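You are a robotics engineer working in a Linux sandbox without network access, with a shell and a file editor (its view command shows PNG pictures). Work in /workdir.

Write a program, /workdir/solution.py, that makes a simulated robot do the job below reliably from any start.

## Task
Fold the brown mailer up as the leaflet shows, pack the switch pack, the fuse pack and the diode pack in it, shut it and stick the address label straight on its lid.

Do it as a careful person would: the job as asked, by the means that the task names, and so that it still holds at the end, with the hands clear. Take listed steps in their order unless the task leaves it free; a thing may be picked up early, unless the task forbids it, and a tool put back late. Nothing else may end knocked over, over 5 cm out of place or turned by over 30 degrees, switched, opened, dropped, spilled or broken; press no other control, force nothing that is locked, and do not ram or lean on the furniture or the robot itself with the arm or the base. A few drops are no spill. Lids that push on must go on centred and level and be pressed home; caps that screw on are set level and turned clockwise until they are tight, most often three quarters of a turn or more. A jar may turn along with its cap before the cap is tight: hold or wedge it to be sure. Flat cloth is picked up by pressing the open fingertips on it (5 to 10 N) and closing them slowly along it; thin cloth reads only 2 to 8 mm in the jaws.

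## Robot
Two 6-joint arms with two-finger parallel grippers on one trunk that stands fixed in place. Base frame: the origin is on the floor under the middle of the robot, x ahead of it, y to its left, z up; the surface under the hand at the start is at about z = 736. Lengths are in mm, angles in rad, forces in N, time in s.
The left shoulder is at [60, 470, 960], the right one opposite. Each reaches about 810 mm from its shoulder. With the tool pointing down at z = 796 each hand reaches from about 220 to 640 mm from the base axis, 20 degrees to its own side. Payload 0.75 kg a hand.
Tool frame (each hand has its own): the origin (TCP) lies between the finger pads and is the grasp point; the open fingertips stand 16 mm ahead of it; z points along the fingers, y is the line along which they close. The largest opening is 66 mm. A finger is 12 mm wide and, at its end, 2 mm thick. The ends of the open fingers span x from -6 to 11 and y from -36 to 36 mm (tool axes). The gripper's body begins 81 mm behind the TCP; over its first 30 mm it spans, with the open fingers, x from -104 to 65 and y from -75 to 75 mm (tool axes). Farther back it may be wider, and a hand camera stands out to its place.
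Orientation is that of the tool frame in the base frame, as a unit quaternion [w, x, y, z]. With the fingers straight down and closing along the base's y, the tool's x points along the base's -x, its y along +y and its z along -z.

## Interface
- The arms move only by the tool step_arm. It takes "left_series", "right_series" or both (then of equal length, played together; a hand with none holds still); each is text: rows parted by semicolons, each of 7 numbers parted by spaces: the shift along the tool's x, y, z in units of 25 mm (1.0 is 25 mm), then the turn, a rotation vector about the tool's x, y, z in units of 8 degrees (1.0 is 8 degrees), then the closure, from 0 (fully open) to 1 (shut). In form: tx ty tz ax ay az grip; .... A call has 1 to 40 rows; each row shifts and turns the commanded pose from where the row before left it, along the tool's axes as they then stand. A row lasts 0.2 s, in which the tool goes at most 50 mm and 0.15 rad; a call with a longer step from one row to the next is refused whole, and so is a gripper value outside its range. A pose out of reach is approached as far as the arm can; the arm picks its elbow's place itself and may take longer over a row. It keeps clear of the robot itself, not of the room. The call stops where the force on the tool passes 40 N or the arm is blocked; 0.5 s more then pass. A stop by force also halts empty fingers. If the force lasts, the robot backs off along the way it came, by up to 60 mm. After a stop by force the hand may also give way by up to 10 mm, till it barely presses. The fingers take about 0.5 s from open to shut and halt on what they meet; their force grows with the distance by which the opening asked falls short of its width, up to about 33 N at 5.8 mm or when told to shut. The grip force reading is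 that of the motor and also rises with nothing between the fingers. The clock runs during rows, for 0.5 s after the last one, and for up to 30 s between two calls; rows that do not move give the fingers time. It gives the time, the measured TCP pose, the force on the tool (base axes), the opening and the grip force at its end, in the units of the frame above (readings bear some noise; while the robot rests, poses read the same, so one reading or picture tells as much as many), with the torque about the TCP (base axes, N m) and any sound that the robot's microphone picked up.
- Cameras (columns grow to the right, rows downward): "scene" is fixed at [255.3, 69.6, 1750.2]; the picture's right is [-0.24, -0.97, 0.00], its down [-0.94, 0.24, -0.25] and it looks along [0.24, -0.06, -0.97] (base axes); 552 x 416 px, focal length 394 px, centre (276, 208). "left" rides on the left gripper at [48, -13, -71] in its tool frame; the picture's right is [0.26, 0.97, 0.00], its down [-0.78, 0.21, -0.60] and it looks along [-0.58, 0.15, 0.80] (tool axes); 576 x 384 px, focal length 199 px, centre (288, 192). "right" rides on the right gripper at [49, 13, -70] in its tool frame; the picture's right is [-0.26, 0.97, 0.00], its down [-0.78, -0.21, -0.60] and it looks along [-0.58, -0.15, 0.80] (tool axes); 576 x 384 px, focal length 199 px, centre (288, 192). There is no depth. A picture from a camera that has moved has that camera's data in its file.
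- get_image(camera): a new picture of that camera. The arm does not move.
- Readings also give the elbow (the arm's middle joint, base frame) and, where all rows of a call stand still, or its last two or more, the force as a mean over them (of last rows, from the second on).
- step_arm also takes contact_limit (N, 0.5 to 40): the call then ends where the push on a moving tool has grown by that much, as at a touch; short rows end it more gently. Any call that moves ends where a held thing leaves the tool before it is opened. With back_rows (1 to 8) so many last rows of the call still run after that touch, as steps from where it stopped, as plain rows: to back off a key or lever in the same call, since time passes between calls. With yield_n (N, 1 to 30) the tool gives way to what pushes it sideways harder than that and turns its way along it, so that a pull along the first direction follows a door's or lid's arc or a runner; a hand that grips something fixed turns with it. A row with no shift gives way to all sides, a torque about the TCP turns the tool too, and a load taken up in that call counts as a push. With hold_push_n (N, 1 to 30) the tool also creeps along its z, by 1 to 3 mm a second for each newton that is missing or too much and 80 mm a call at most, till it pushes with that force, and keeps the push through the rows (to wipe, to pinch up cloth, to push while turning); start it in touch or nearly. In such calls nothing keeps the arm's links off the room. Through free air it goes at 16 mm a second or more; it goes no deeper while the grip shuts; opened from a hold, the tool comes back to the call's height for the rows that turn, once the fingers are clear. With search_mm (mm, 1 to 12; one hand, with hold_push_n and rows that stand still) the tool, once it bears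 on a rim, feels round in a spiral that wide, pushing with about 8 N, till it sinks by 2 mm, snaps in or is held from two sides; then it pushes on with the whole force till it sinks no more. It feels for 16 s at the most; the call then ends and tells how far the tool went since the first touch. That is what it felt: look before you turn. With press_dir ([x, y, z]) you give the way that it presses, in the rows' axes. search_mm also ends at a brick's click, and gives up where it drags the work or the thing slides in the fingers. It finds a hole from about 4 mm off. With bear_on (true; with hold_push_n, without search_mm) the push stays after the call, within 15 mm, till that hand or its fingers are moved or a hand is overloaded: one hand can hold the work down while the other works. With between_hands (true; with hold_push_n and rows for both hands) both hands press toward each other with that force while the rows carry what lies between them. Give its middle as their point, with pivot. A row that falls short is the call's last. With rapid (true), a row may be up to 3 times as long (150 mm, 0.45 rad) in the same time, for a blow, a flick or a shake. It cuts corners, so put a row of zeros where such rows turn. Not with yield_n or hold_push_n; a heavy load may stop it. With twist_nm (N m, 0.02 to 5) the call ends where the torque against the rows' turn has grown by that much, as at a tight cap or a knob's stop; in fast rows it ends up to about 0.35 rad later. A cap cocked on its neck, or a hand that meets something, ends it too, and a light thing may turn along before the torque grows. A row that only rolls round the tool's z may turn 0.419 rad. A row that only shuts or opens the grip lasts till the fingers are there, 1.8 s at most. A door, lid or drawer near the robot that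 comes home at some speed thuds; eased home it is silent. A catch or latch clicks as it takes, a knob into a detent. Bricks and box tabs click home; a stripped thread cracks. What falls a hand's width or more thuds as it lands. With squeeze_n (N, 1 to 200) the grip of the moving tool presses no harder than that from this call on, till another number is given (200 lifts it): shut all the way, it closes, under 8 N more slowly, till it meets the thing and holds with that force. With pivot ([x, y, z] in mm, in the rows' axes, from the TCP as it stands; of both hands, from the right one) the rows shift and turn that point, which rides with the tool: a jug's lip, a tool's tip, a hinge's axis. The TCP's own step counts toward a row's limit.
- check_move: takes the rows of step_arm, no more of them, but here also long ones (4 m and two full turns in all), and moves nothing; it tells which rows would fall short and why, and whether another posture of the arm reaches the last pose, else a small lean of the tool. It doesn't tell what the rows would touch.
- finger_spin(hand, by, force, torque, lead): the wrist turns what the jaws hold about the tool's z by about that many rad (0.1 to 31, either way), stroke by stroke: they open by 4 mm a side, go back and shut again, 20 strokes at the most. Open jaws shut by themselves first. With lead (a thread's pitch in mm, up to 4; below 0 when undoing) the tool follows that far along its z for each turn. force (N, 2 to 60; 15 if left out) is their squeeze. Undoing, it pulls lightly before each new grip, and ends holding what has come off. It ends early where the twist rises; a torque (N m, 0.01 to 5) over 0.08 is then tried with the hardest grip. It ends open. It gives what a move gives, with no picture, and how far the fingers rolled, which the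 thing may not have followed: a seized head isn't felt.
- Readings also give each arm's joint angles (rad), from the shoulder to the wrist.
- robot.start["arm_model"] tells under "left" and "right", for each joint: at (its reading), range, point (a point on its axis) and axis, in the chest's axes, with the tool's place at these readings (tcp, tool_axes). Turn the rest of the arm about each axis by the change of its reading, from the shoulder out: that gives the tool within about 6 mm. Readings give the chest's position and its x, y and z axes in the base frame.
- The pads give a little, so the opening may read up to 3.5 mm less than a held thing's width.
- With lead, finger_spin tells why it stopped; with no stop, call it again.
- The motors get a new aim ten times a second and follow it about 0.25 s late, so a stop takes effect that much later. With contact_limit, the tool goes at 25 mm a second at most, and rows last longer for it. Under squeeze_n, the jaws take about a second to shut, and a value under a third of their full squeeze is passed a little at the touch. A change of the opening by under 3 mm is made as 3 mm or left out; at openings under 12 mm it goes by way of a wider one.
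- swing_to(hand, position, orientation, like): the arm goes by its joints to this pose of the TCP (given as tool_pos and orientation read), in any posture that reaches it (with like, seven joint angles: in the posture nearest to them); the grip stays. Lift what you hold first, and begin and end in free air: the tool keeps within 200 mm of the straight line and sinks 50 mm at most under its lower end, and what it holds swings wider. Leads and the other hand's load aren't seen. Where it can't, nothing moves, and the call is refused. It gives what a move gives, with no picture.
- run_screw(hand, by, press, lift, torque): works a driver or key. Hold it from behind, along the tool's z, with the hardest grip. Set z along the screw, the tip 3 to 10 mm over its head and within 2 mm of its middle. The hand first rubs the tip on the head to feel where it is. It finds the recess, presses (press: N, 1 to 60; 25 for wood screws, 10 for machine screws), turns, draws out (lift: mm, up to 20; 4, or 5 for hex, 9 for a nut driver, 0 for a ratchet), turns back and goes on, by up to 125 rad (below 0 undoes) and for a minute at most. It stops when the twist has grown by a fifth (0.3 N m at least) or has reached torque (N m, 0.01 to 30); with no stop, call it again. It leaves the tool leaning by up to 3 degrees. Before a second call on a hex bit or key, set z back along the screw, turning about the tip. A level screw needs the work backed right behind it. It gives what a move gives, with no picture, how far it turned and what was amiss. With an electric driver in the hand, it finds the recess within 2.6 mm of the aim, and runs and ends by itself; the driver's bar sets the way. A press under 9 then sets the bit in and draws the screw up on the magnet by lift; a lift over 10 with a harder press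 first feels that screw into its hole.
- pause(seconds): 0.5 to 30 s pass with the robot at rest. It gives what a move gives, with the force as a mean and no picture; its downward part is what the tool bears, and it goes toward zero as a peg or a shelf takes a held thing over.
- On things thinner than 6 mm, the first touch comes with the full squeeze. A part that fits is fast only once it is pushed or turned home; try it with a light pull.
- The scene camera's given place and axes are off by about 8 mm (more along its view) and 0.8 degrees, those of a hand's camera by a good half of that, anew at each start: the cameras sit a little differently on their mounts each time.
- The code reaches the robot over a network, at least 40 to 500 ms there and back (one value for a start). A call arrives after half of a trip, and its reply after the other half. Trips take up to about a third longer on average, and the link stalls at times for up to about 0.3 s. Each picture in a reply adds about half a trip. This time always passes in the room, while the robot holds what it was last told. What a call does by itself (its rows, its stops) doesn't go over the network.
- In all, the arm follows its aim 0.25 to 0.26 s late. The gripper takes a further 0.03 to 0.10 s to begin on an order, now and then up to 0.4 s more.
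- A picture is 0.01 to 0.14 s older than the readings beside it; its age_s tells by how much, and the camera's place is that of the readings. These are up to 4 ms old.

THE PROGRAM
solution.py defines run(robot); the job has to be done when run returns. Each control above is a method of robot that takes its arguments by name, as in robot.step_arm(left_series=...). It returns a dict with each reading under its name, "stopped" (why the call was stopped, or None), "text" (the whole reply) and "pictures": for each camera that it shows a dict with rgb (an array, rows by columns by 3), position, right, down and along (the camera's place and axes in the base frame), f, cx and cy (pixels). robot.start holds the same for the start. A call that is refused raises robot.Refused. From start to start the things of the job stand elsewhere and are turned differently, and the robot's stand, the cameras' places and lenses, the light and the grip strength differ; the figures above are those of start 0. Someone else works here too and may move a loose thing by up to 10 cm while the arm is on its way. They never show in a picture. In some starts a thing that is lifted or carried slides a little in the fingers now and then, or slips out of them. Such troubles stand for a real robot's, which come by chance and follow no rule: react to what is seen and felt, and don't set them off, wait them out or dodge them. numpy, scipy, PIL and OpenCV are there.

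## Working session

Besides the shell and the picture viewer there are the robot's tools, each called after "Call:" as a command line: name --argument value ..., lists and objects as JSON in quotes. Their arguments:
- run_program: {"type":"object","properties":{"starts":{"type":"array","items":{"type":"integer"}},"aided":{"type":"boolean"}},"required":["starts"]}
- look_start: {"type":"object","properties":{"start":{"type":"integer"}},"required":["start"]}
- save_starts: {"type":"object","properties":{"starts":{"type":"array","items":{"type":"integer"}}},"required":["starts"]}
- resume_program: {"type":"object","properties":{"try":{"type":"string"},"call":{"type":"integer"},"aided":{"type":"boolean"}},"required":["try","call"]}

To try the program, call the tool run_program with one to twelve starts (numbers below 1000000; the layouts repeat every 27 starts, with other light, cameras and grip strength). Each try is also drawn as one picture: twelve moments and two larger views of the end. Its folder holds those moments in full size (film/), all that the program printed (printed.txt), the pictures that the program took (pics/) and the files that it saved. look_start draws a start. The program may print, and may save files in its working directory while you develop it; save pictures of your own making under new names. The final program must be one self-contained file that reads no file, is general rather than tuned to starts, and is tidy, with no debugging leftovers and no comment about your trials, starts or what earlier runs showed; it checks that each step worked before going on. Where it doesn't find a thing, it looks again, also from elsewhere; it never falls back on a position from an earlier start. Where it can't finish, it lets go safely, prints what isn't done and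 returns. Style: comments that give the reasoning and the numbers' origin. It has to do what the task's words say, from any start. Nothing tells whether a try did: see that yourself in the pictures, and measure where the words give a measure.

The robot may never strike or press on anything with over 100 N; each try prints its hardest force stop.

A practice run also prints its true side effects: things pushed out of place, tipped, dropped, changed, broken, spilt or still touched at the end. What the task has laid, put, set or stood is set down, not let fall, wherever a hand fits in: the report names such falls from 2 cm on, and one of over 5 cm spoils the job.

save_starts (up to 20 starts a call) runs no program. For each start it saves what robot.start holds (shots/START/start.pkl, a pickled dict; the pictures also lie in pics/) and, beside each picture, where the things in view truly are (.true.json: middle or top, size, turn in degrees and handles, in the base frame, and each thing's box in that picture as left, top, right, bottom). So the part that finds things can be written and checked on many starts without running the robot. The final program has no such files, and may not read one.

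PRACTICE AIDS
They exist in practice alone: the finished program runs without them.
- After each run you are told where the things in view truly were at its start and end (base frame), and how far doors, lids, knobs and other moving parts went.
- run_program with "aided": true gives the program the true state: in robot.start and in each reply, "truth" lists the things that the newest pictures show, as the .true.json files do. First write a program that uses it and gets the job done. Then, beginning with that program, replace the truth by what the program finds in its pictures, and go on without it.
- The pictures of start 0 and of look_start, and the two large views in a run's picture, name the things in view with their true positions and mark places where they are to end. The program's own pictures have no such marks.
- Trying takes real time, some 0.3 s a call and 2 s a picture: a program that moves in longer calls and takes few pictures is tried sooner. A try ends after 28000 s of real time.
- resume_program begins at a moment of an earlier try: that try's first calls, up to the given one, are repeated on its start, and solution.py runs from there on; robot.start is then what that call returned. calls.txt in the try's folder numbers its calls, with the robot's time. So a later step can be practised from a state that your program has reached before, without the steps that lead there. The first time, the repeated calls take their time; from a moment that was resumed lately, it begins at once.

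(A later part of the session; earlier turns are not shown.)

```bash
cd /workdir; python3 - <<'E'
exec(open('dev/ed.py').read())
s=open('src/60_bench.py').read()
a=s.index("        sightings = {arm: self.sight_blank"); b=s.index("    def locate_camera")
s=s[:a]+'''        sightings = self.sight_blank(rig.left) + self.sight_blank(rig.right)
        scene = rig.view()
        _, now = search(scene, self.mailer, 130, yaw_of(self.mailer.pose) + np.arange(-40, 41, 4))
        if norm(now.corners('lid') - self.mailer.corners('lid')).max() > 20:
            raise Setback('the blank has been moved')
        self.mailer = Mailer(self.fit_arms(sightings))
        rig.table_z = self.mailer.pose[2, 3]
        self.locate_camera(scene, 40)
        rig.scene_pose = scene.pose = self.mailer.pose @ scene.pose
        self.survey(scene)

    def fit_arms(self, sightings):
        """Set the arms' errors so that the sightings agree, but for a few that may be false.  Gives the blank's pose."""
        def misfit(x):
            for arm, errors in zip(self.rig.arms, x[4:].reshape(2, -1)):
                arm.set_errors(errors * ERROR_SIZES)
                arm.q = arm.joints()
            found = np.array([arm.tool(reading + arm.zero) @ arm.mount for arm, reading, _, _ in sightings])
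            off = twist_of(inverse(lying(*x[:4]) @ [s.camera for s in sightings]) @ found)
            return np.r_[np.einsum('nij,nj->ni', [s.weight for s in sightings], off).ravel(), x[4:]]

        first = np.r_[self.mailer.pose[:3, 3], yaw_of(self.mailer.pose), np.zeros(2 * len(ERROR_SIZES))]
        for _ in range(5):
            best = optimize.least_squares(misfit, first, loss='soft_l1', f_scale=2.0).x
            errors = norm(misfit(best)[:6 * len(sightings)].reshape(-1, 6))
            if errors.max() < 8:
                return lying(*best[:4])
            del sightings[errors.argmax()]
        misfit(first)
        raise Setback('the pictures of the blank do not agree')

'''+s[b:]
open('src/60_bench.py','w').write(s)
sub('60',"sightings.append((arm.joints() - arm.zero,","sightings.append(Sighting(arm, arm.joints() - arm.zero,")
sub('60',"        return tuple(map(np.array, zip(*sightings)))","        return sightings")
sub('60','''"""Joint readings, camera poses in the blank's frame and their weights, from postures far apart."""''','''"""Sightings from postures that lie far apart."""''')
sub('60',"0.005, 3.0], 3)\n","0.005, 3.0], 3)\n# An arm's joint readings, its camera's pose in the blank's frame, and the weights of that pose's errors.\nSighting = namedtuple('Sighting', 'arm reading camera weight')\n")
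# dev side
sub('dev/hooks.py',"a.load.width)) for","a.load.width,a.load.origin)) for")
sub('dev/hooks.py',"Ways(*a.load[1]),a.load[2])","Ways(*a.load[1]),a.load[2],a.load[-1])")
sub('dev/hooks.py',"b.latched=set();","b.latched=set(); b.wanted=None; b.tries=Counter(); b.attempted={};")
sub('dev/mock.py',"S.Bench.look=lambda s,*a,**k:None;","def look(s,*a,guesses=(),**k):\n    if guesses: s.mailer=guesses[0]\n    s.room.put_packs(s.things,s.wanted); return 1\nS.Bench.look=look;")
s=open('dev/aid.py').read()
a=s.index('def steps('); b=s.index('def fine(')
s=s[:a]+s[b:]
s=s[s.index("trace(Handler,'drag'"):]
s='''def errs(b):
    if not SPY.truth: return ''
    T=SPY.angles(); M=b.mailer.angles; f=lambda A,n:A.get(n,0)+(A.get(PANELS[n].parent,0) if 'inner' in n else 0)
    e=' '.join(f'{SHORT[n]}{f(M,n)-f(T,n):+.0f}' for n in NAMES if 'top' not in n and abs(f(M,n)-f(T,n))>8); m=SPY.truth['brown mailer']
    d=norm(b.mailer.corners('bottom').mean(0)[:2]-m['centre'][:2]); y=wrap(yaw_of(b.mailer.pose)-m['yaw'])
    return e+(f' d{d:.0f}/{y:.0f}' if d>11 or abs(y)>4 else '')
LAST=['']
def show_look(b,r,*a,**k):
    e=errs(b); key=re.sub(r'[-+0-9]','',e)
    if e and key!=LAST[0]: INFO.append(f'ERR{SPY.n}[{e}]')
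    LAST[0]=key
    return f'{len(a)} fit{r:.0f} {ps(b.mailer.pose)} {astr(b.mailer.angles)} | {e}'
trace(Bench,'look',show_look)
trace(Bench,'fit_arms',lambda b,r,s:f'{len(s)} sightings')
'''+s
a=s.index("        b.rig.move(*[Path(a).through(joint_line"); b=s.index("    return b\n")
s=s[:a]+"        b.set_up(); save(b,'cal')\n"+s[b:]
s=s.replace("""A=SPY.angles(); n=SPY.n; t=SPY.t; INFO[:]=[]""","""ang=lambda:SPY.angles() if SPY.truth else b.mailer.angles; A=ang(); n=SPY.n; INFO[:]=[]""").replace("for k,v in SPY.angles().items() if abs(v-A.get(k,0))>2.5))","for k,v in ang().items() if abs(v-A.get(k,0))>4))")
s=s.replace("def tpk(b,n):\n","def tpk(b,n):\n    if not SPY.truth: return ''\n")
s=s.replace("step.name.replace('the ','')","step.name.replace('the ','').replace('fold ','').replace('right','R').replace('left','L')")
s+='''def _rec(b,*a,f=Job.recover):
    save(b,''); INFO[:]=[]; f(b,*a)
    if INFO: log('recover',*INFO)
Job.recover=_rec
'''
open('dev/aid.py','w').write(s)
sub('dev/hooks.py',"if r.get('stopped'): log('STOP',r['stopped'][:150])","if r.get('stopped'): log('STOP',r['stopped'][11:50])")
sub('dev/hooks.py',"if 'heard' in l or 'short' in l: log('  >>',l[:200])","if 'heard' in l or 'short' in l: INFO.append(l[:40].replace('heard: ','')+str(s.n))")
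E
cat > dev/x_job.py <<'E'
def main(robot):
    b=begin(robot,Job); b.work(); b.finish(); log('DONE',f'{time.time()-SPY.t0:.0f}s real')
E
sed -n '/^class Arm/,/^class Path/p' src/35_arms.py | head -75; cat /tmp/all.txt; N=30 ./go.sh x_job 6
```

```text
class Arm:
    """One arm.  Its joint angles are the true ones: the readings plus their calibrated errors."""

    def __init__(self, name, reply):
        self.name, self.shoulder, self.reply = name, SHOULDER[name], reply
        self.nominal_mount = inverse(self.reported()) @ camera_pose(reply['pictures'][name])
        self.set_errors(np.zeros(18))
        self.sent = self.reported()
        self.habits = np.zeros((2, 6))  # this arm's own extra sag and friction, as shares of the usual friction
        self.load = None
        self.restart()

    def set_errors(self, errors):
        """Errors of the joints' zeros, of the camera's mount and of the arm's foot, six each."""
        self.zero = errors[:6]
        self.mount = self.nominal_mount @ nudge(errors[6:12])
        self.foot = self.usual_foot = shift(self.shoulder) @ nudge(errors[12:]) @ shift(-self.shoulder)

    def restart(self):
        """Go on from the measured pose."""
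        self.q, self.sense, self.trim, self.push = self.joints(), np.zeros(6), np.zeros(6), NO_PUSH
        self.gap = float(np.clip(self.reading('gripper_width'), 0, OPEN))

    def reading(self, key):
        return np.array(self.reply[f'{self.name}_{key}'], float)

    def reported(self):
        axes = Rotation.from_quat(np.roll(self.reading('orientation'), -1))
        return pose_of(axes.as_matrix(), self.reading('tool_pos'))

    def joints(self):
        return backward(self.shoulder, self.reported()) + self.zero

    def tool(self, q=None):
        """The tool's true pose, at the measured joints unless others are given."""
        return self.foot @ forward(self.shoulder, self.joints() if q is None else q)

    def solve(self, tool):
        return backward(self.shoulder, inverse(self.foot) @ tool)

    def balls(self, q, gap, which=slice(None)):
        frames = link_frames(self.shoulder, q)
        return np.concatenate([moved_balls(self.foot @ frames[-1], hand_balls(gap)[which]),
                               moved_balls(self.foot @ frames[2], FOREARM_BALLS)], -2)

    def torques(self, link, point, force):
        """What a force at this point of a link (6: the tool) does to the joints, in N m."""
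        frames = np.array(link_frames(self.shoulder, self.q))
        moments = np.cross(apply(frames[link], point) - frames[:6, :3, 3], force) / 1000
        return dot(rotate(frames[:6], JOINT_AXES), moments) * (np.arange(6) <= link)

    def command(self, row):
        """The pose to ask for so that the arm ends up at the row's joints with the row's push."""
        self.sense = np.clip(self.sense + (row.q - self.q) / 0.001, -1, 1)
        self.q, self.gap, self.push = row
        load = sum(self.torques(link, place * Z, -weight * Z) for link, place, weight in WEIGHTS)
        effort = self.torques(6, TIP, row.push)
        # Pressing down takes the arm's weight off the joints, and with it most of their friction.
        self.friction, rubbing = (FRICTION + LOAD_FRICTION * abs(net) for net in (load, load - effort))
        lead = (self.friction * self.habits[0] - SAG * load + rubbing * self.sense * (1 + self.habits[1])
                + effort / STIFFNESS + self.trim)
        return forward(self.shoulder, np.clip(row.q - self.zero + lead, MOTOR_LOW, MOTOR_HIGH))

    def learn(self):
        """After a long move through free air: adapt to how far it missed."""
        miss = np.clip((self.q - self.joints()) / self.friction, -1, 1)
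        self.habits += 0.1 * np.array([miss, miss * self.sense])


class Path:
51 106s <genexpr>:1087 < clearance:1087 < crowding:1098 < has_room:1549 < cast_task:1554 < arrange:1926 < engage:1917 < g:2679 < fold:2544 < work:2573 < main:2734 < run:2710 KeyError('all packs')
```

```bash
cd /workdir; python3 - <<'E'
exec(open('dev/ed.py').read())
sub('dev/hooks.py',"del b.packs,b.label\n","del b.packs,b.label\n    b.room.put_packs(b.things,b.wanted)\n")
E
for s in $(seq 0 26); do f=/tmp/mock/$s/log.txt; [ $f -nt /tmp/all.txt ] && { if grep -q DONE $f; then echo -n "$s:d$(grep -c drag $f)t$(grep -c tow $f)s$(grep -c SETB $f) "; else echo -n "$s:FAIL[$(grep -e FOLD -e DELIV $f | tail -1 | cut -d" " -f5- | cut -c1-40)] "; fi; }; done; echo; N=60 ./go.sh x_job 6 | grep -e FOLD -e DELI -e DONE -e SETB -e '<' | cut -c1-120 | tail -5
```

```text
0:d3t6s0 1:d5t9s0 2:d2t6s0 3:FAIL[diode pack] 4:FAIL[fuse pack] 5:d5t6s0 6:FAIL[] 7:d3t7s0 8:d1t6s0 9:d5t6s0 10:FAIL[fuse pack] 11:d2t7s0 12:d5t7s0 13:d6t11s0 14:d4t6s0 15:FAIL[tip blank up -> ] 16:d2t6s0 17:FAIL[diode pack] 18:FAIL[set right side up @190 -> ] 
444 1295s DONE 71s real
```

```bash
cd /workdir; pkill -f all.sh; pkill xargs; pkill -f mock.py; for s in 3 4 10 15 17; do echo "-- $s"; grep -v -e engage -e look /tmp/mock/$s/log.txt | grep -m1 -B3 SETB | cut -c1-110; done
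```

```text
-- 3
283 770s find fuse pack (-5.0,4.0)/90.0 [15,-386,18]/-70/0
283 770s DELIVER 267 fuse pack @274
283 770s DELIVER 283 diode pack
283 770s SETBACK the diode pack is out of reach.
-- 4
299 851s find switch pack (-28.0,4.0)/90.0 [136,-129,8]/-79/0
299 851s DELIVER 278 switch pack t @290
299 851s DELIVER 299 fuse pack
299 851s SETBACK the fuse pack is out of reach.
-- 10
258 713s find switch pack (-28.0,4.0)/90.0 [127,-74,6]/-49/0
258 713s DELIVER 237 switch pack t @249
258 713s DELIVER 258 fuse pack
258 713s SETBACK the fuse pack is out of reach.
-- 15
51 106s FOLD 51 tip blank up -> 
51 106s SETBACK there is no place on the table where the arms can do this.
-- 17
281 804s find fuse pack (-5.0,4.0)/90.0 [-267,-246,8]/50/0
281 804s DELIVER 260 fuse pack t @272
281 804s DELIVER 281 diode pack
281 804s SETBACK the diode pack is out of reach.
```

```bash
cd /workdir; cat dev/t_pick.py | head -14; cat > dev/t_pick3.py <<'E'
exec(''.join(open('/workdir/dev/t_pick.py').read().split("if __name__")[0]))
for s in range(27):
    b=bench(str(s)); o=[]
    for n in PACKS:
        b.room.put_packs(b.things,n); a=b.anchor(n)[None]
        c=[min(way_costs(b.room,arm,taking(n,g),a).min() for arm in b.rig.arms) for g in (stow_pack(n,taking(n,pack_grips()).ways,None).strokes[0].ways,any_grips())]
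        if c[0]==np.inf: o.append(f'{n} {ps(a[0])} {c[1]:.1f}')
    if o: print(s,*o)
E
python3 dev/t_pick3.py
```

```text
import sys,os,gzip,pickle; sys.path[:0]=['/workdir','/workdir/dev']
from solution import *; import solution as S
def bench(f):
    st=pickle.load(gzip.open(f'/workdir/runs/{f}.gz' if '/' in f else f'/workdir/mock/{f}.gz')); os.environ['STATE']=f; os.chdir('/tmp')
    class R: start=st['arms'][0]['reply']; Refused=KeyError
    return begin(R,Job)
if __name__=='__main__':
  tray=Mailer().bent({n:90 for n in NAMES if 'wall' in n or 'ear' in n}).bent({'front wall':89})
  for n in PACKS: w=placing(tray,n,pack_grips()).ways; print(n,[(int(s[0]),round(np.degrees(np.arcsin(-a[2,2]))),round(float(c),1)) for s,a,c in zip(w.spot,w.axes,w.cost)])
  print(spreading(tray).ways.cost)
  for s in range(27):
    b=bench(str(s)); o=[]
    for n in PACKS:
        w=placing(tray,n,pack_grips()).ways; t=''
0 diode pack (598.0,109.0)/-28.0 0.1
3 diode pack (429.0,169.0)/143.0 inf
4 fuse pack (647.0,206.0)/-130.0 inf
9 fuse pack (473.0,103.0)/-43.0 1.4
10 fuse pack (539.0,165.0)/-89.0 inf
16 diode pack (503.0,142.0)/146.0 0.6
17 diode pack (508.0,96.0)/-83.0 inf
19 switch pack (511.0,98.0)/-33.0 0.4
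24 diode pack (282.0,131.0)/-83.0 inf
```

```bash
cd /workdir; sed -n '1,/^def backed_off/p' src/55_strokes.py; cat > dev/t_pick4.py <<'E'
exec(''.join(open('/workdir/dev/t_pick.py').read().split("if __name__")[0]))
g=any_grips(); print(len(g.cost),[(round(heading(-a[:3,2])),round(float(np.degrees(np.arcsin(-a[2,2])))),round(a[1,1],1)) for a in taking('fuse pack',g).ways.axes])
for s,n in((3,'diode pack'),(4,'fuse pack'),(10,'fuse pack'),(17,'diode pack'),(24,'diode pack')):
    b=bench(str(s)); b.room.put_packs(b.things,n); a=b.anchor(n); st=taking(n,g); k=st.keys[2]; arm=b.rig.left
    T=a@k.tool; B=moved_balls(T,hand_balls(k.gap)[SPARSE[4:]]); print(s,'margin',joint_margin(arm.solve(T)).max().round(2),{l:round(float(b.room.clearance(B,[l]).max())) for l in b.room.layers if b.room.clearance(B,[l]).max()<40},ps(b.things['label']))
E
python3 dev/t_pick4.py
```

```text
# ---------------------------------------------------------------------------
# Strokes: what a hand does, told in the mailer's frame
# ---------------------------------------------------------------------------
# A stroke can be made in many ways, with the hand leaning this way or that.
# All of them are worked out together, so that the arms can take their pick.

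DOWN = turn(Y, 180)
BOTH = (1, -1)
ALL_ROUND = np.arange(0, 360, 15)
UPPER_ROLLS = (90, 135, 180, 225, 270)
TIPPING = 28.0  # lifting the front wall by that much leaves room for a fingertip under the sides

# axes: the tool's orientation.  spot: where it touches, on the flat blank.  finger: the
# one that touches (+-1, along the tool's y).  follow: the share of a panel's turn that the tool makes too.
Ways = namedtuple('Ways', 'axes spot finger follow cost')
# A pose on a stroke, for each way.  shape is how the mailer is bent by then;
# the hand has to be clear of all its panels but those named in touching.
Key = namedtuple('Key', 'tool gap shape touching speed push wait', defaults=((), 60.0, NO_PUSH, 0.0))


def leaning(azimuth, elevation, roll):
    """The orientation that has the wrist in this direction from the tip.  At roll 180
    the big camera is uppermost; at 90 the finger +1 is, at 270 the finger -1."""
    return turn(Z, azimuth) @ turn(Y, 90 - np.asarray(elevation)) @ DOWN @ turn(Z, -np.asarray(roll))


def all_ways(spots, azimuths, elevations, rolls, fingers=(1,), follows=(0,)):
    spot, azimuth, elevation, roll, finger, follow = map(np.array, zip(*itertools.product(
        spots, azimuths, elevations, rolls, fingers, follows)))
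    return Ways(leaning(azimuth, elevation, roll), spot.astype(float), finger, follow, np.zeros(len(spot)))


def some(ways, index):
    return Ways(*(values[index] for values in ways))


def fingertip(finger, gap):
    return TIP + np.multiply.outer(finger, Y) * gap / 2


def touching(axes, finger, gap, point, toward):
    """The tool pose in which the fingertip's corner that leads in this direction is at the point."""
    lead = np.clip(8 * rotate(inverse(axes), toward), -1, 1)
    return placed(axes, fingertip(finger, gap) + lead * (np.ptp(TIP_X) / 2, 0 if gap else 1.5, 0), point)


def backed_off(key, back=30.0, up=12.0):
24 [(0, 55, np.float64(1.0)), (0, 55, np.float64(-1.0)), (0, 65, np.float64(1.0)), (0, 65, np.float64(-1.0)), (0, 75, np.float64(1.0)), (0, 75, np.float64(-1.0)), (0, 85, np.float64(1.0)), (0, 85, np.float64(-1.0)), (90, 75, np.float64(-1.0)), (90, 75, np.float64(1.0)), (90, 85, np.float64(-1.0)), (90, 85, np.float64(1.0)), (180, 55, np.float64(-1.0)), (180, 55, np.float64(1.0)), (180, 65, np.float64(-1.0)), (180, 65, np.float64(1.0)), (180, 75, np.float64(-1.0)), (180, 75, np.float64(1.0)), (180, 85, np.float64(-1.0)), (180, 85, np.float64(1.0)), (-90, 75, np.float64(1.0)), (-90, 75, np.float64(-1.0)), (-90, 85, np.float64(1.0)), (-90, 85, np.float64(-1.0))]
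3 margin 0.46 {} (493.0,155.0)/-92.0
4 margin 0.03 {'feeder': 33} (521.0,258.0)/-44.0
10 margin 0.33 {'feeder': 6, 'label': 24} (605.0,203.0)/-117.0
17 margin 0.32 {'feeder': 18, 'label': 26} (587.0,139.0)/-124.0
24 margin 0.55 {'things': 30, 'large things': 6, 'plate': 35} (557.0,95.0)/-71.0
```

```bash
cd /workdir; python3 - <<'E'
import json,glob,numpy as np
from PIL import Image
T=[]
for s,n in((3,'diode pack'),(4,'fuse pack'),(10,'fuse pack'),(17,'diode pack'),(24,'diode pack'),(15,'brown mailer')):
    f=glob.glob(f'shots/{s}/**/*scene*.true.json',recursive=True)[0]; J=json.load(open(f)); J=J if isinstance(J,list) else J['things']
    t=[t for t in J if t['name']==n]; print(s,[(t['centre'],t['yaw']) for t in t])
    b=t[0]['box']; c=np.array([b[0]+b[2],b[1]+b[3]])//2; h=110 if s==15 else 60; T.append(np.array(Image.open(f.replace('.true.json','.png')).convert('RGB').crop((c[0]-h,c[1]-h,c[0]+h,c[1]+h)).resize((330,330),3)))
Image.fromarray(np.vstack([np.hstack(T[:3]),np.hstack(T[3:])])).save('v/s.png')
E
```

```text
3 [([429.0, 169.0, 743.0], 143.0)]
4 [([647.0, 206.0, 753.0], -130.0)]
10 [([539.0, 165.0, 754.0], -89.0)]
17 [([508.0, 96.0, 753.0], -83.0)]
24 [([282.0, 131.0, 748.0], -83.0)]
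15 [([416.0, -266.0, 732.0], -137.0)]
```

View /workdir/v/s.png

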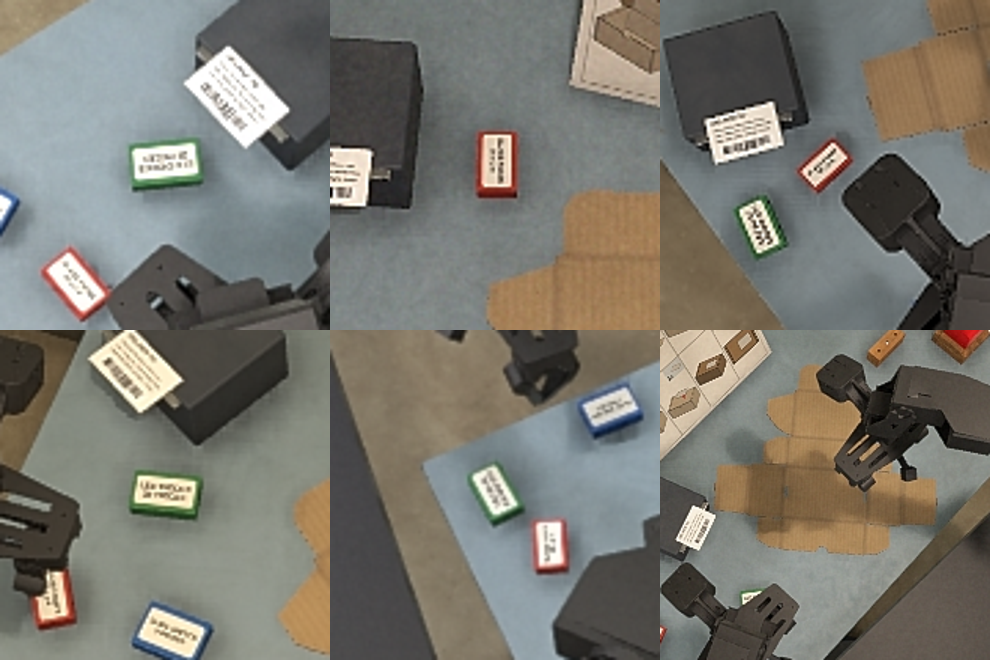

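```bash
cd /workdir; sed -n '/^def backed_off/,/^def raising/p' src/55_strokes.py;  sed -n '/^class Path/,/^class Rig/p' src/35_arms.py
```

```text
def backed_off(key, back=30.0, up=12.0):
    return key._replace(tool=shift(up * Z) @ key.tool @ shift(-back * Z), speed=100.0, push=NO_PUSH, wait=0.0)


class Stroke:
    """The ways in which keys_for(shape, ways) leaves the hand clear of table and mailer.
    The first two keys are free of the card; the third touches it or takes hold.
    Each of the variants gives other angles that some hinges may take meanwhile.
    toll(arm, ways, stations) gives further costs, by station and way."""

    def __init__(self, shape, ways, keys_for, variants=(), picking=False, toll=None):
        self.keys_for, self.picking, self.toll = keys_for, picking, toll
        keys = keys_for(shape, ways)
        room, alive = np.full((2, len(ways.cost)), np.inf), np.arange(len(ways.cost))
        varied = [key._replace(shape=key.shape.bent(angles)) for key in keys[2:] for angles in variants]
        for key in keys[len(keys) // 2:] + keys[:len(keys) // 2] + varied:
            hand = hand_balls(key.gap)
            balls = moved_balls(key.tool[alive], hand)
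            gaps = np.minimum(key.shape.distance(balls[..., :3], [n for n in NAMES if n not in key.touching]) - hand[:, 3],
                              1.5 * (balls[..., 2] - hand[:, 3]))
            # The farther from the tips, the less sure is a ball's place relative to the card.
            # The first key is reached at speed and before a close look.
            shares = (gaps - 10) / 6 if key is keys[0] else (gaps + 1) / (np.minimum(0.17 * (TIP_Z - hand[:, 2]), 20) + 1)
            room[:, alive] = np.minimum(room[:, alive], [part.min(1) for part in np.split(shares, [20], 1)])
            alive = alive[room[:, alive].min(0) > 0.3]
        # A finger that brushes the card does less harm than the hand's body.
        self.ways = some(ways._replace(cost=ways.cost + [2, 5] @ np.maximum([[1.0], [1.25]] - room, 0) ** 2), alive)
        self.keys = [key._replace(tool=key.tool[alive]) for key in keys]

    def keeping(self, index):
        """A copy with only these ways."""
        kept = copy.copy(self)
        kept.ways, kept.keys = some(self.ways, index), [key._replace(tool=key.tool[index]) for key in self.keys]
        return kept

    def thinned(self, count):
        """A copy with no more than that many ways, cheap ones by preference."""
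        return self.keeping(np.argsort(self.ways.cost + np.random.default_rng(0).uniform(0, 3, len(self.ways.cost)))[:count])

    def single(self, index, shape):
        """The keys of one way, for the mailer's shape as it is known now."""
        return [key._replace(tool=key.tool[0]) for key in self.keys_for(shape, some(self.ways, [index]))]


def pressing(shape, spots, variants=(), push=-18 * Z):
    """The shut fingertips come down on one of these spots (in the mailer's frame)."""
    def keys_for(shape, ways):
        on = Key(touching(ways.axes, 1, 0, ways.spot, -Z), 0, shape, speed=12, push=push, wait=0.2)
        return [backed_off(on, 20, 25), backed_off(on, 0, 6), on]

    return Stroke(shape, all_ways(spots, ALL_ROUND[::2], (43, 54, 68), UPPER_ROLLS), keys_for, variants)


def bearing_down(shape, name, force):
    """The shut fingers lie across the hinge at the top of this panel and press it down."""
    def keys_for(shape, ways):
        tool = touching(ways.axes, 1, 0, apply(shape.frame[name], ways.spot) + (MID + 10 * FINGER_TAPER) * Z, -Z) @ shift(10 * Z)
        on = Key(tool, 0, shape, speed=12, push=-force * Z, wait=1.0)
        return [backed_off(on, 20, 25), backed_off(on, 0, 7), on._replace(push=on.push / 2), on, backed_off(on, 0, 7), backed_off(on, 20, 25)]

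    azimuths = heading(PANELS[name].outward) + np.arange(-45, 46, 15)
    return Stroke(shape, all_ways(spots_on(name, 0, (-15, 0, 15), MID), azimuths, (14, 22, 30), UPPER_ROLLS), keys_for)


def rocking(shape, name, spots, goal, force):
    """The shut fingertips press a panel down, at one of these spots of the blank, until the goal is reached."""
    def keys_for(shape, ways):
        arc = [Key(touching(ways.axes, 1, 0, apply(bent.frame[name], ways.spot), -Z), 0, bent, speed=40)
               for bent in on_the_way(shape, [goal])]
        home = arc[-1]._replace(push=-force * Z, wait=1.5)
        return [backed_off(arc[0], 30, 25), backed_off(arc[0], 0, 10), *arc, home, backed_off(home, 0, 8), backed_off(home, 30, 25)]

    return Stroke(shape, all_ways(spots, ALL_ROUND[::2], (43, 54, 68, 80), UPPER_ROLLS), keys_for)


def flap_length(name):
    panel = PANELS[name]
    return ((panel.outline - panel.hinge[:2]) @ panel.outward[:2]).max()


def spots_on(name, out, along, z=0.0):
    """Points of the blank that far out from a panel's hinge and along it; z = 0 is the underside."""
    panel = PANELS[name]
    return [panel.hinge * LEVEL + o * panel.outward + a * hinge_axis(name) + z * Z
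            for o in np.atleast_1d(out) for a in along]


def astride(name, spots, skews, pitches=(0,), finger=-1):
    """Ways in which the hand points at a flat panel's hinge from outside, with a finger toward each face.
    The upper (1) or the lower (-1) finger does the work.  follow is how far the hand is pitched up about the hinge."""
    outward = PANELS[name].outward
    ways = all_ways(spots, heading(outward) + np.array(skews), [0], (90, 270), follows=pitches)
    return ways._replace(finger=finger * np.sign(ways.axes[:, 2, 1]), cost=3 + 3 * ways.axes[:, :3, 2] @ outward)


def on_the_way(shape, goals, step=18.0):
    """The shapes from this one through each of the goals, no more than a step apart in the sum of their angles."""
    shapes = [shape]
    for goal in goals:
        start = shapes[-1]
        count = int(sum(abs(angle - start.angles[n]) for n, angle in goal.items()) / step) + 1
        shapes += [start.bent({n: start.angles[n] + (angle - start.angles[n]) * k / count for n, angle in goal.items()})
                   for k in range(1, count + 1)]
    return shapes


def raising(shape, name, along, goal, lift, shove, then=()):
class Path:
    """Rows for one arm, built up from where it was last sent."""

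    def __init__(self, arm):
        self.arm, self.rows = arm, []
        self.last = Row(arm.q, arm.gap, arm.push)

    def through(self, joints, gap=None, push=None):
        """Opening and push change evenly on the way."""
        first = self.last
        gap, push = first.gap if gap is None else gap, first.push if push is None else np.asarray(push)
        for k, q in enumerate(joints, 1):
            share = k / len(joints)
            self.last = Row(q, first.gap + (gap - first.gap) * share, first.push + (push - first.push) * share)
            self.rows.append(self.last)
        return self

    def line(self, tool, speed=100.0, point=TIP, gap=None, push=None):
        start = self.arm.tool(self.last.q)
        rows = max(norm(apply(tool, point) - apply(start, point)) / (speed * ROW_SECONDS),
                   norm(twist_of(inverse(start) @ tool)[:3]) / 0.1)
        joints = self.arm.solve(between(start, tool, np.linspace(0, 1, int(rows) + 2)[1:], point))
        if joint_margin(joints).min() < -0.06 or abs(np.diff([self.last.q, *joints], axis=0)).max() > 0.6:
            raise Setback(f'the {self.arm.name} arm cannot follow a line')
        return self.through(joints, gap, push)

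    def by(self, offset, speed=100.0, **changes):
        return self.line(shift(offset) @ self.arm.tool(self.last.q), speed, **changes)

    def wait(self, seconds=ROW_SECONDS, **changes):
        return self.through([self.last.q] * round(seconds / ROW_SECONDS), **changes)


def joint_line(a, b):
    """Joints from a (left out) to b, in steps of at most 35 mm and 0.13 rad of the tool."""
    tools = forward(np.zeros(3), np.linspace(a, b, 13))
    steps = twist_of(inverse(tools[:-1]) @ tools[1:])
    rows = 12 * max(norm(steps[:, :3]).max() / 0.13, norm(steps[:, 3:]).max() / 35)
    return np.linspace(a, b, int(max(rows, abs(b - a).max() / 0.2)) + 2)[1:]


class Rig:
```

```bash
cd /workdir; python3 - <<'E'
exec(open('dev/ed.py').read())
s=open('src/80_fetching.py').read()
a=s.index("        stroke = taking(name, task.strokes[0].ways)\n        if any("); b=s.index("    def pick_up")
s=s[:a]+'''        suitable, anyhow = taking(name, task.strokes[0].ways), taking(name, any_grips())
        if self.within_reach(name, suitable):
            arm, stroke, way, _ = self.arrange(task)[0]
            self.pick_up(name, Part(arm, taking(name, some(stroke.ways, [way])), 0, self.anchor(name)))
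        elif name not in PACKS:
            raise Setback(f'the {name} is out of reach')
        elif self.within_reach(name, anyhow):
            pick, put = self.new_place(name, anyhow, suitable, 360)
            self.pick_up(name, pick)
            self.set_down(put)
        else:
            self.draw_out(name, *self.new_place(name, pressing(NOWHERE, [PACK_HEIGHT * Z], push=-9 * Z), anyhow, 0))

    def within_reach(self, name, stroke):
        return any(np.isfinite(way_costs(self.room, arm, stroke, self.anchor(name)[None])).any() for arm in self.rig.arms)

'''+s[b:]
a=s.index("    def reposition"); b=s.index("    def set_down")
s=s[:a]+'''    def new_place(self, name, stroke, then, turning):
        """Find a place nearby to which the stroke can bring a pack, turning it by up to that much, and at which
        the next stroke can take it.  The mailer is moved out of the way.  Gives the parts for both places."""
        old, room = self.anchor(name), self.room
        spots = old @ lying(*self.random.normal(0, 50, (2, 1000)), 0, self.random.uniform(0, turning, 1000))
        balls = moved_balls(spots, np.array([[0, 0, 0, 50.0]]))
        halfway = (balls + np.r_[old[:3, 3], 10]) / 2
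        spots = spots[(room.clearance(np.hstack([balls, halfway])) > 0) & (room.from_edge[room.cells(balls[:, 0])] > 45)]
        costs = np.array([way_costs(room, arm, stroke, old[None]) + way_costs(room, arm, stroke, spots)
                          + (way_costs(room, arm, then, spots).min(1) + Stations.apart(spots, old) / 100)[:, None]
                          for arm in self.rig.arms])
        if costs.min(initial=np.inf) == np.inf:
            raise Setback(f'the {name} is out of reach')
        arm, chosen, way = np.unravel_index(costs.argmin(), costs.shape)
        parts = [Part(self.rig.arms[arm], stroke, way, anchor) for anchor in (old, spots[chosen])]
        needed = np.vstack([swept_balls(*part) for part in parts])[None]
        self.arrange(stow_pack(name, pack_grips(), lambda arm, ways, stations: blocking(self.shape, stations, needed)))
        return parts

    def draw_out(self, name, start, end):
        """Slide a pack that no grip reaches by a fingertip on its top."""
        arm = start.arm
        self.travel({arm: (arm.solve(self.keys(start)[0].tool), 0), self.rig.other(arm): (PARKED, OPEN)})
        self.take_hold(start)
        self.rig.move(self.path(end, [self.keys(end)[2]._replace(speed=30)]))
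        self.things[name] = end.anchor @ shift(PACK_HEIGHT * Z)
        self.lift_off(arm)
        self.park()
        self.look()

'''+s[b:]
s=s.replace("for _ in range(2):  # a pack may first have to be turned","for _ in range(3):  # a pack may first have to be drawn out and turned")
open('src/80_fetching.py','w').write(s)
sub('75',"Stroke(Mailer(shift(1e4 * X)), ways","Stroke(NOWHERE, ways")
sub('75',"# The packs go in side","NOWHERE = Mailer(shift(1e4 * X))  # for strokes that are not told in the mailer's frame\n# The packs go in side")
sub('dev/aid.py',"trace(Packer,'reposition',lambda b,r,n,w:ps(b.things[n]))","trace(Packer,'new_place',lambda b,r,n,s,t,k:f'{k} {ps(r[1].anchor)}')")
E
(./all.sh x_job 3 4 10 17 15 18 19 20 21 22 23 25 26 > /tmp/all.txt 2>&1 &) ; sleep 200; cat /tmp/all.txt;  for s in 3 4; do grep -e place -e SETB -e DONE -e '<' /tmp/mock/$s/log.txt | head -4| cut -c1-200; done; head -c 300 solution.py | tail -c 100; tail -3 solution.py
```

```text
412 1158s DONE 57s real
446 1298s DONE 68s real
acks of them.
"""
import copy
import itertools
import re
from collections import Counter, namedtupleJob.recover=_rec
def main(robot):
    b=begin(robot,Job); b.work(); b.finish(); log('DONE',f'{time.time()-SPY.t0:.0f}s real')Traceback (most recent call last):
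  File "<stdin>", line 57, in <module>
  File "<string>", line 4, in sub
AssertionError: ('/workdir/dev/aid.py', "trace(Packer,'reposition',lambda b,r,n,w:ps(b.things[n]))", 0)
```

```bash
cd /workdir; grep -n "trace(" dev/aid.py dev/hooks.py | cut -c1-110; grep -c . dev/aid.py; grep -n "^def \|^class " dev/aid.py | cut -c1-40 | tr '\n' ' '
```

```text
dev/aid.py:13:trace(Bench,'look',show_look)
dev/aid.py:14:trace(Bench,'fit_arms',lambda b,r,s:f'{len(s)} sightings')
dev/aid.py:15:trace(Handler,'drag',lambda b,r,parts,track:ps(track[-1]))
dev/aid.py:16:trace(Handler,'engage',lambda b,r,*a,**k:' '.join(map(wstr,r)))
dev/aid.py:29:trace(Handler,'tow',lambda b,r,parts,track:wstr(parts[0])+ps(track[-1]))
dev/hooks.py:56:def trace(cls,name,show):
48
1:def errs(b): 8:def show_look(b,r,*a,**k): 17:def begin(robot,cls): 25:def run(robot): 30:def fine(name,rows=8): 45:def _rec(b,*a,f=Job.recover): 
```

```bash
cd /workdir; cat >> dev/aid.py <<'E'
def tpk(b,n):
    t=SPY.truth.get('address label' if n=='label' else n)
    return f"{apply(inverse(b.mailer.pose),t['centre']).round().astype(int).tolist()}/{wrap(t['yaw']-yaw_of(b.mailer.pose),180):.0f}/{t.get('tilt',0):.0f}".replace(' ','') if t else ''
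INFO=[]
trace(Packer,'pick_up',lambda b,r,n,p:INFO.append(f"pick{SPY.n}{p.arm.name[0]}"))
trace(Packer,'new_place',lambda b,r,n,s,t,k:INFO.append(f"{'lift' if k else 'draw'}{SPY.n}"))
trace(Packer,'find',lambda b,r,n:INFO.append(f'seen{(inverse(b.mailer.pose)@r)[:2,3].round().astype(int).tolist()}/{wrap(yaw_of(inverse(b.mailer.pose)@r),180):.0f} {tpk(b,n)}'))
_fold=Job.fold; _deliver=Job.deliver; _perform=Job.perform
def fold(b,step,f):
    ang=lambda:SPY.angles() if SPY.truth else b.mailer.angles
    save(b,''); A=ang(); n=SPY.n; INFO[:]=[]
    try: _fold(b,step,f)
    finally: log('FOLD',n,step.name.replace('the ','').replace('fold ','').replace('right','R').replace('left','L'),*INFO,'>',' '.join(f'{SHORT[k]}{v:.0f}' for k,v in ang().items() if abs(v-A.get(k,0))>5))
def perform(b,*a):
    save(b,''); INFO.append(f'@{SPY.n}'); _perform(b,*a)
def deliver(b,n):
    save(b,''); k=SPY.n; INFO[:]=[]
    try: _deliver(b,n)
    finally: log('DELIVER',k,n,*INFO)
Job.fold=fold; Job.deliver=deliver; Job.perform=perform
trace(Handler,'drag',lambda b,r,parts,track:INFO.append('dD'[len(parts)-1]))
trace(Handler,'tow',lambda b,r,parts,track:INFO.append('t'))
def print(*a,file=None):
    import builtins
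    builtins.print(*a,file=file) if file or not str(a[:1]).startswith("('While") else log('SETBACK',str(a[0]).split(': ',1)[-1].split('(')[0])
E
sed -i "s/-e ' tow '/-e ' tow ' -e fit_arms.22/" j.sh; N=60 ./go.sh x_job 3 | grep -e DELI -e DONE -e SETB -e '<' | cut -c1-160; for s in 10 17 15 18 19; do tail -1 /tmp/mock/$s/log.txt | cut -c1-200; done
```

```text
268 746s DELIVER 252 switch pack pick258l @259 seen[-28, 4]/-90 [92,-24,18]/21/0
284 778s DELIVER 268 fuse pack pick274l @275 seen[-5, 4]/-90 [123,-374,18]/-50/0
317 857s DELIVER 284 diode pack draw284 lift292 pick298l pick307l @308 seen[34, 4]/-90 [156,-135,18]/55/0
411 1154s DELIVER 383 label pick389l seen[18, 2]/0 [-405,-232,86]/-84/0 @402
412 1158s DONE 80s real
395 1108s DONE 53s real
393 1097s DONE 52s real
51 106s _rec:2753 < work:2588 < main:2757 < run:2733 NameError("name 'INFO' is not defined")
432 1227s DONE 66s real
51 106s _rec:2753 < work:2588 < main:2757 < run:2733 NameError("name 'INFO' is not defined")
```

```bash
cd /workdir; pkill -f all.sh; pkill xargs; pkill -f mock.py; python3 - <<'E'
exec(open('dev/ed.py').read())
sub('50',"np.minimum((20 - self.clearance(rim, ['all packs'])) / 20, 1),  # a pack may at worst be nudged","np.minimum((20 - self.clearance(rim, ['all packs'])) / 20, 0.95 if self.nudging else 1),")
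sub('50',"    PLATE_X, PLATE_Z, TURRET = 187.0, 833.0, 85.0\n","    PLATE_X, PLATE_Z, TURRET = 187.0, 833.0, 85.0\n    nudging = False  # whether the mailer may push packs aside, for want of another way\n")
sub('58','''            raise Setback('there is no place on the table where the arms can do this')
''','''            return None
''')
sub('58',"as many as possible of those after it.","as many as possible of those after it, or None.")
sub('65','''self.random)
                if not parts or''','''self.random)
                if goal is None:
                    if parts:
                        return parts
                    if self.room.nudging:
                        raise Setback('there is no place on the table where the arms can do this')
                    self.room.nudging = True
                    continue
                if not parts or''')
sub('65',"        goal, shunned = None, []\n","        goal, shunned, self.room.nudging = None, [], False\n")
E
./all.sh x_job 15 19; python3 build.py dev/aid.py dev/x_job.py
```

```text
15:FAIL[count:2613 < work:2599 < main:2790 < run:2741 GiveUp('6 tries to tip the blank up have failed')] 19:d7t8s1 
```

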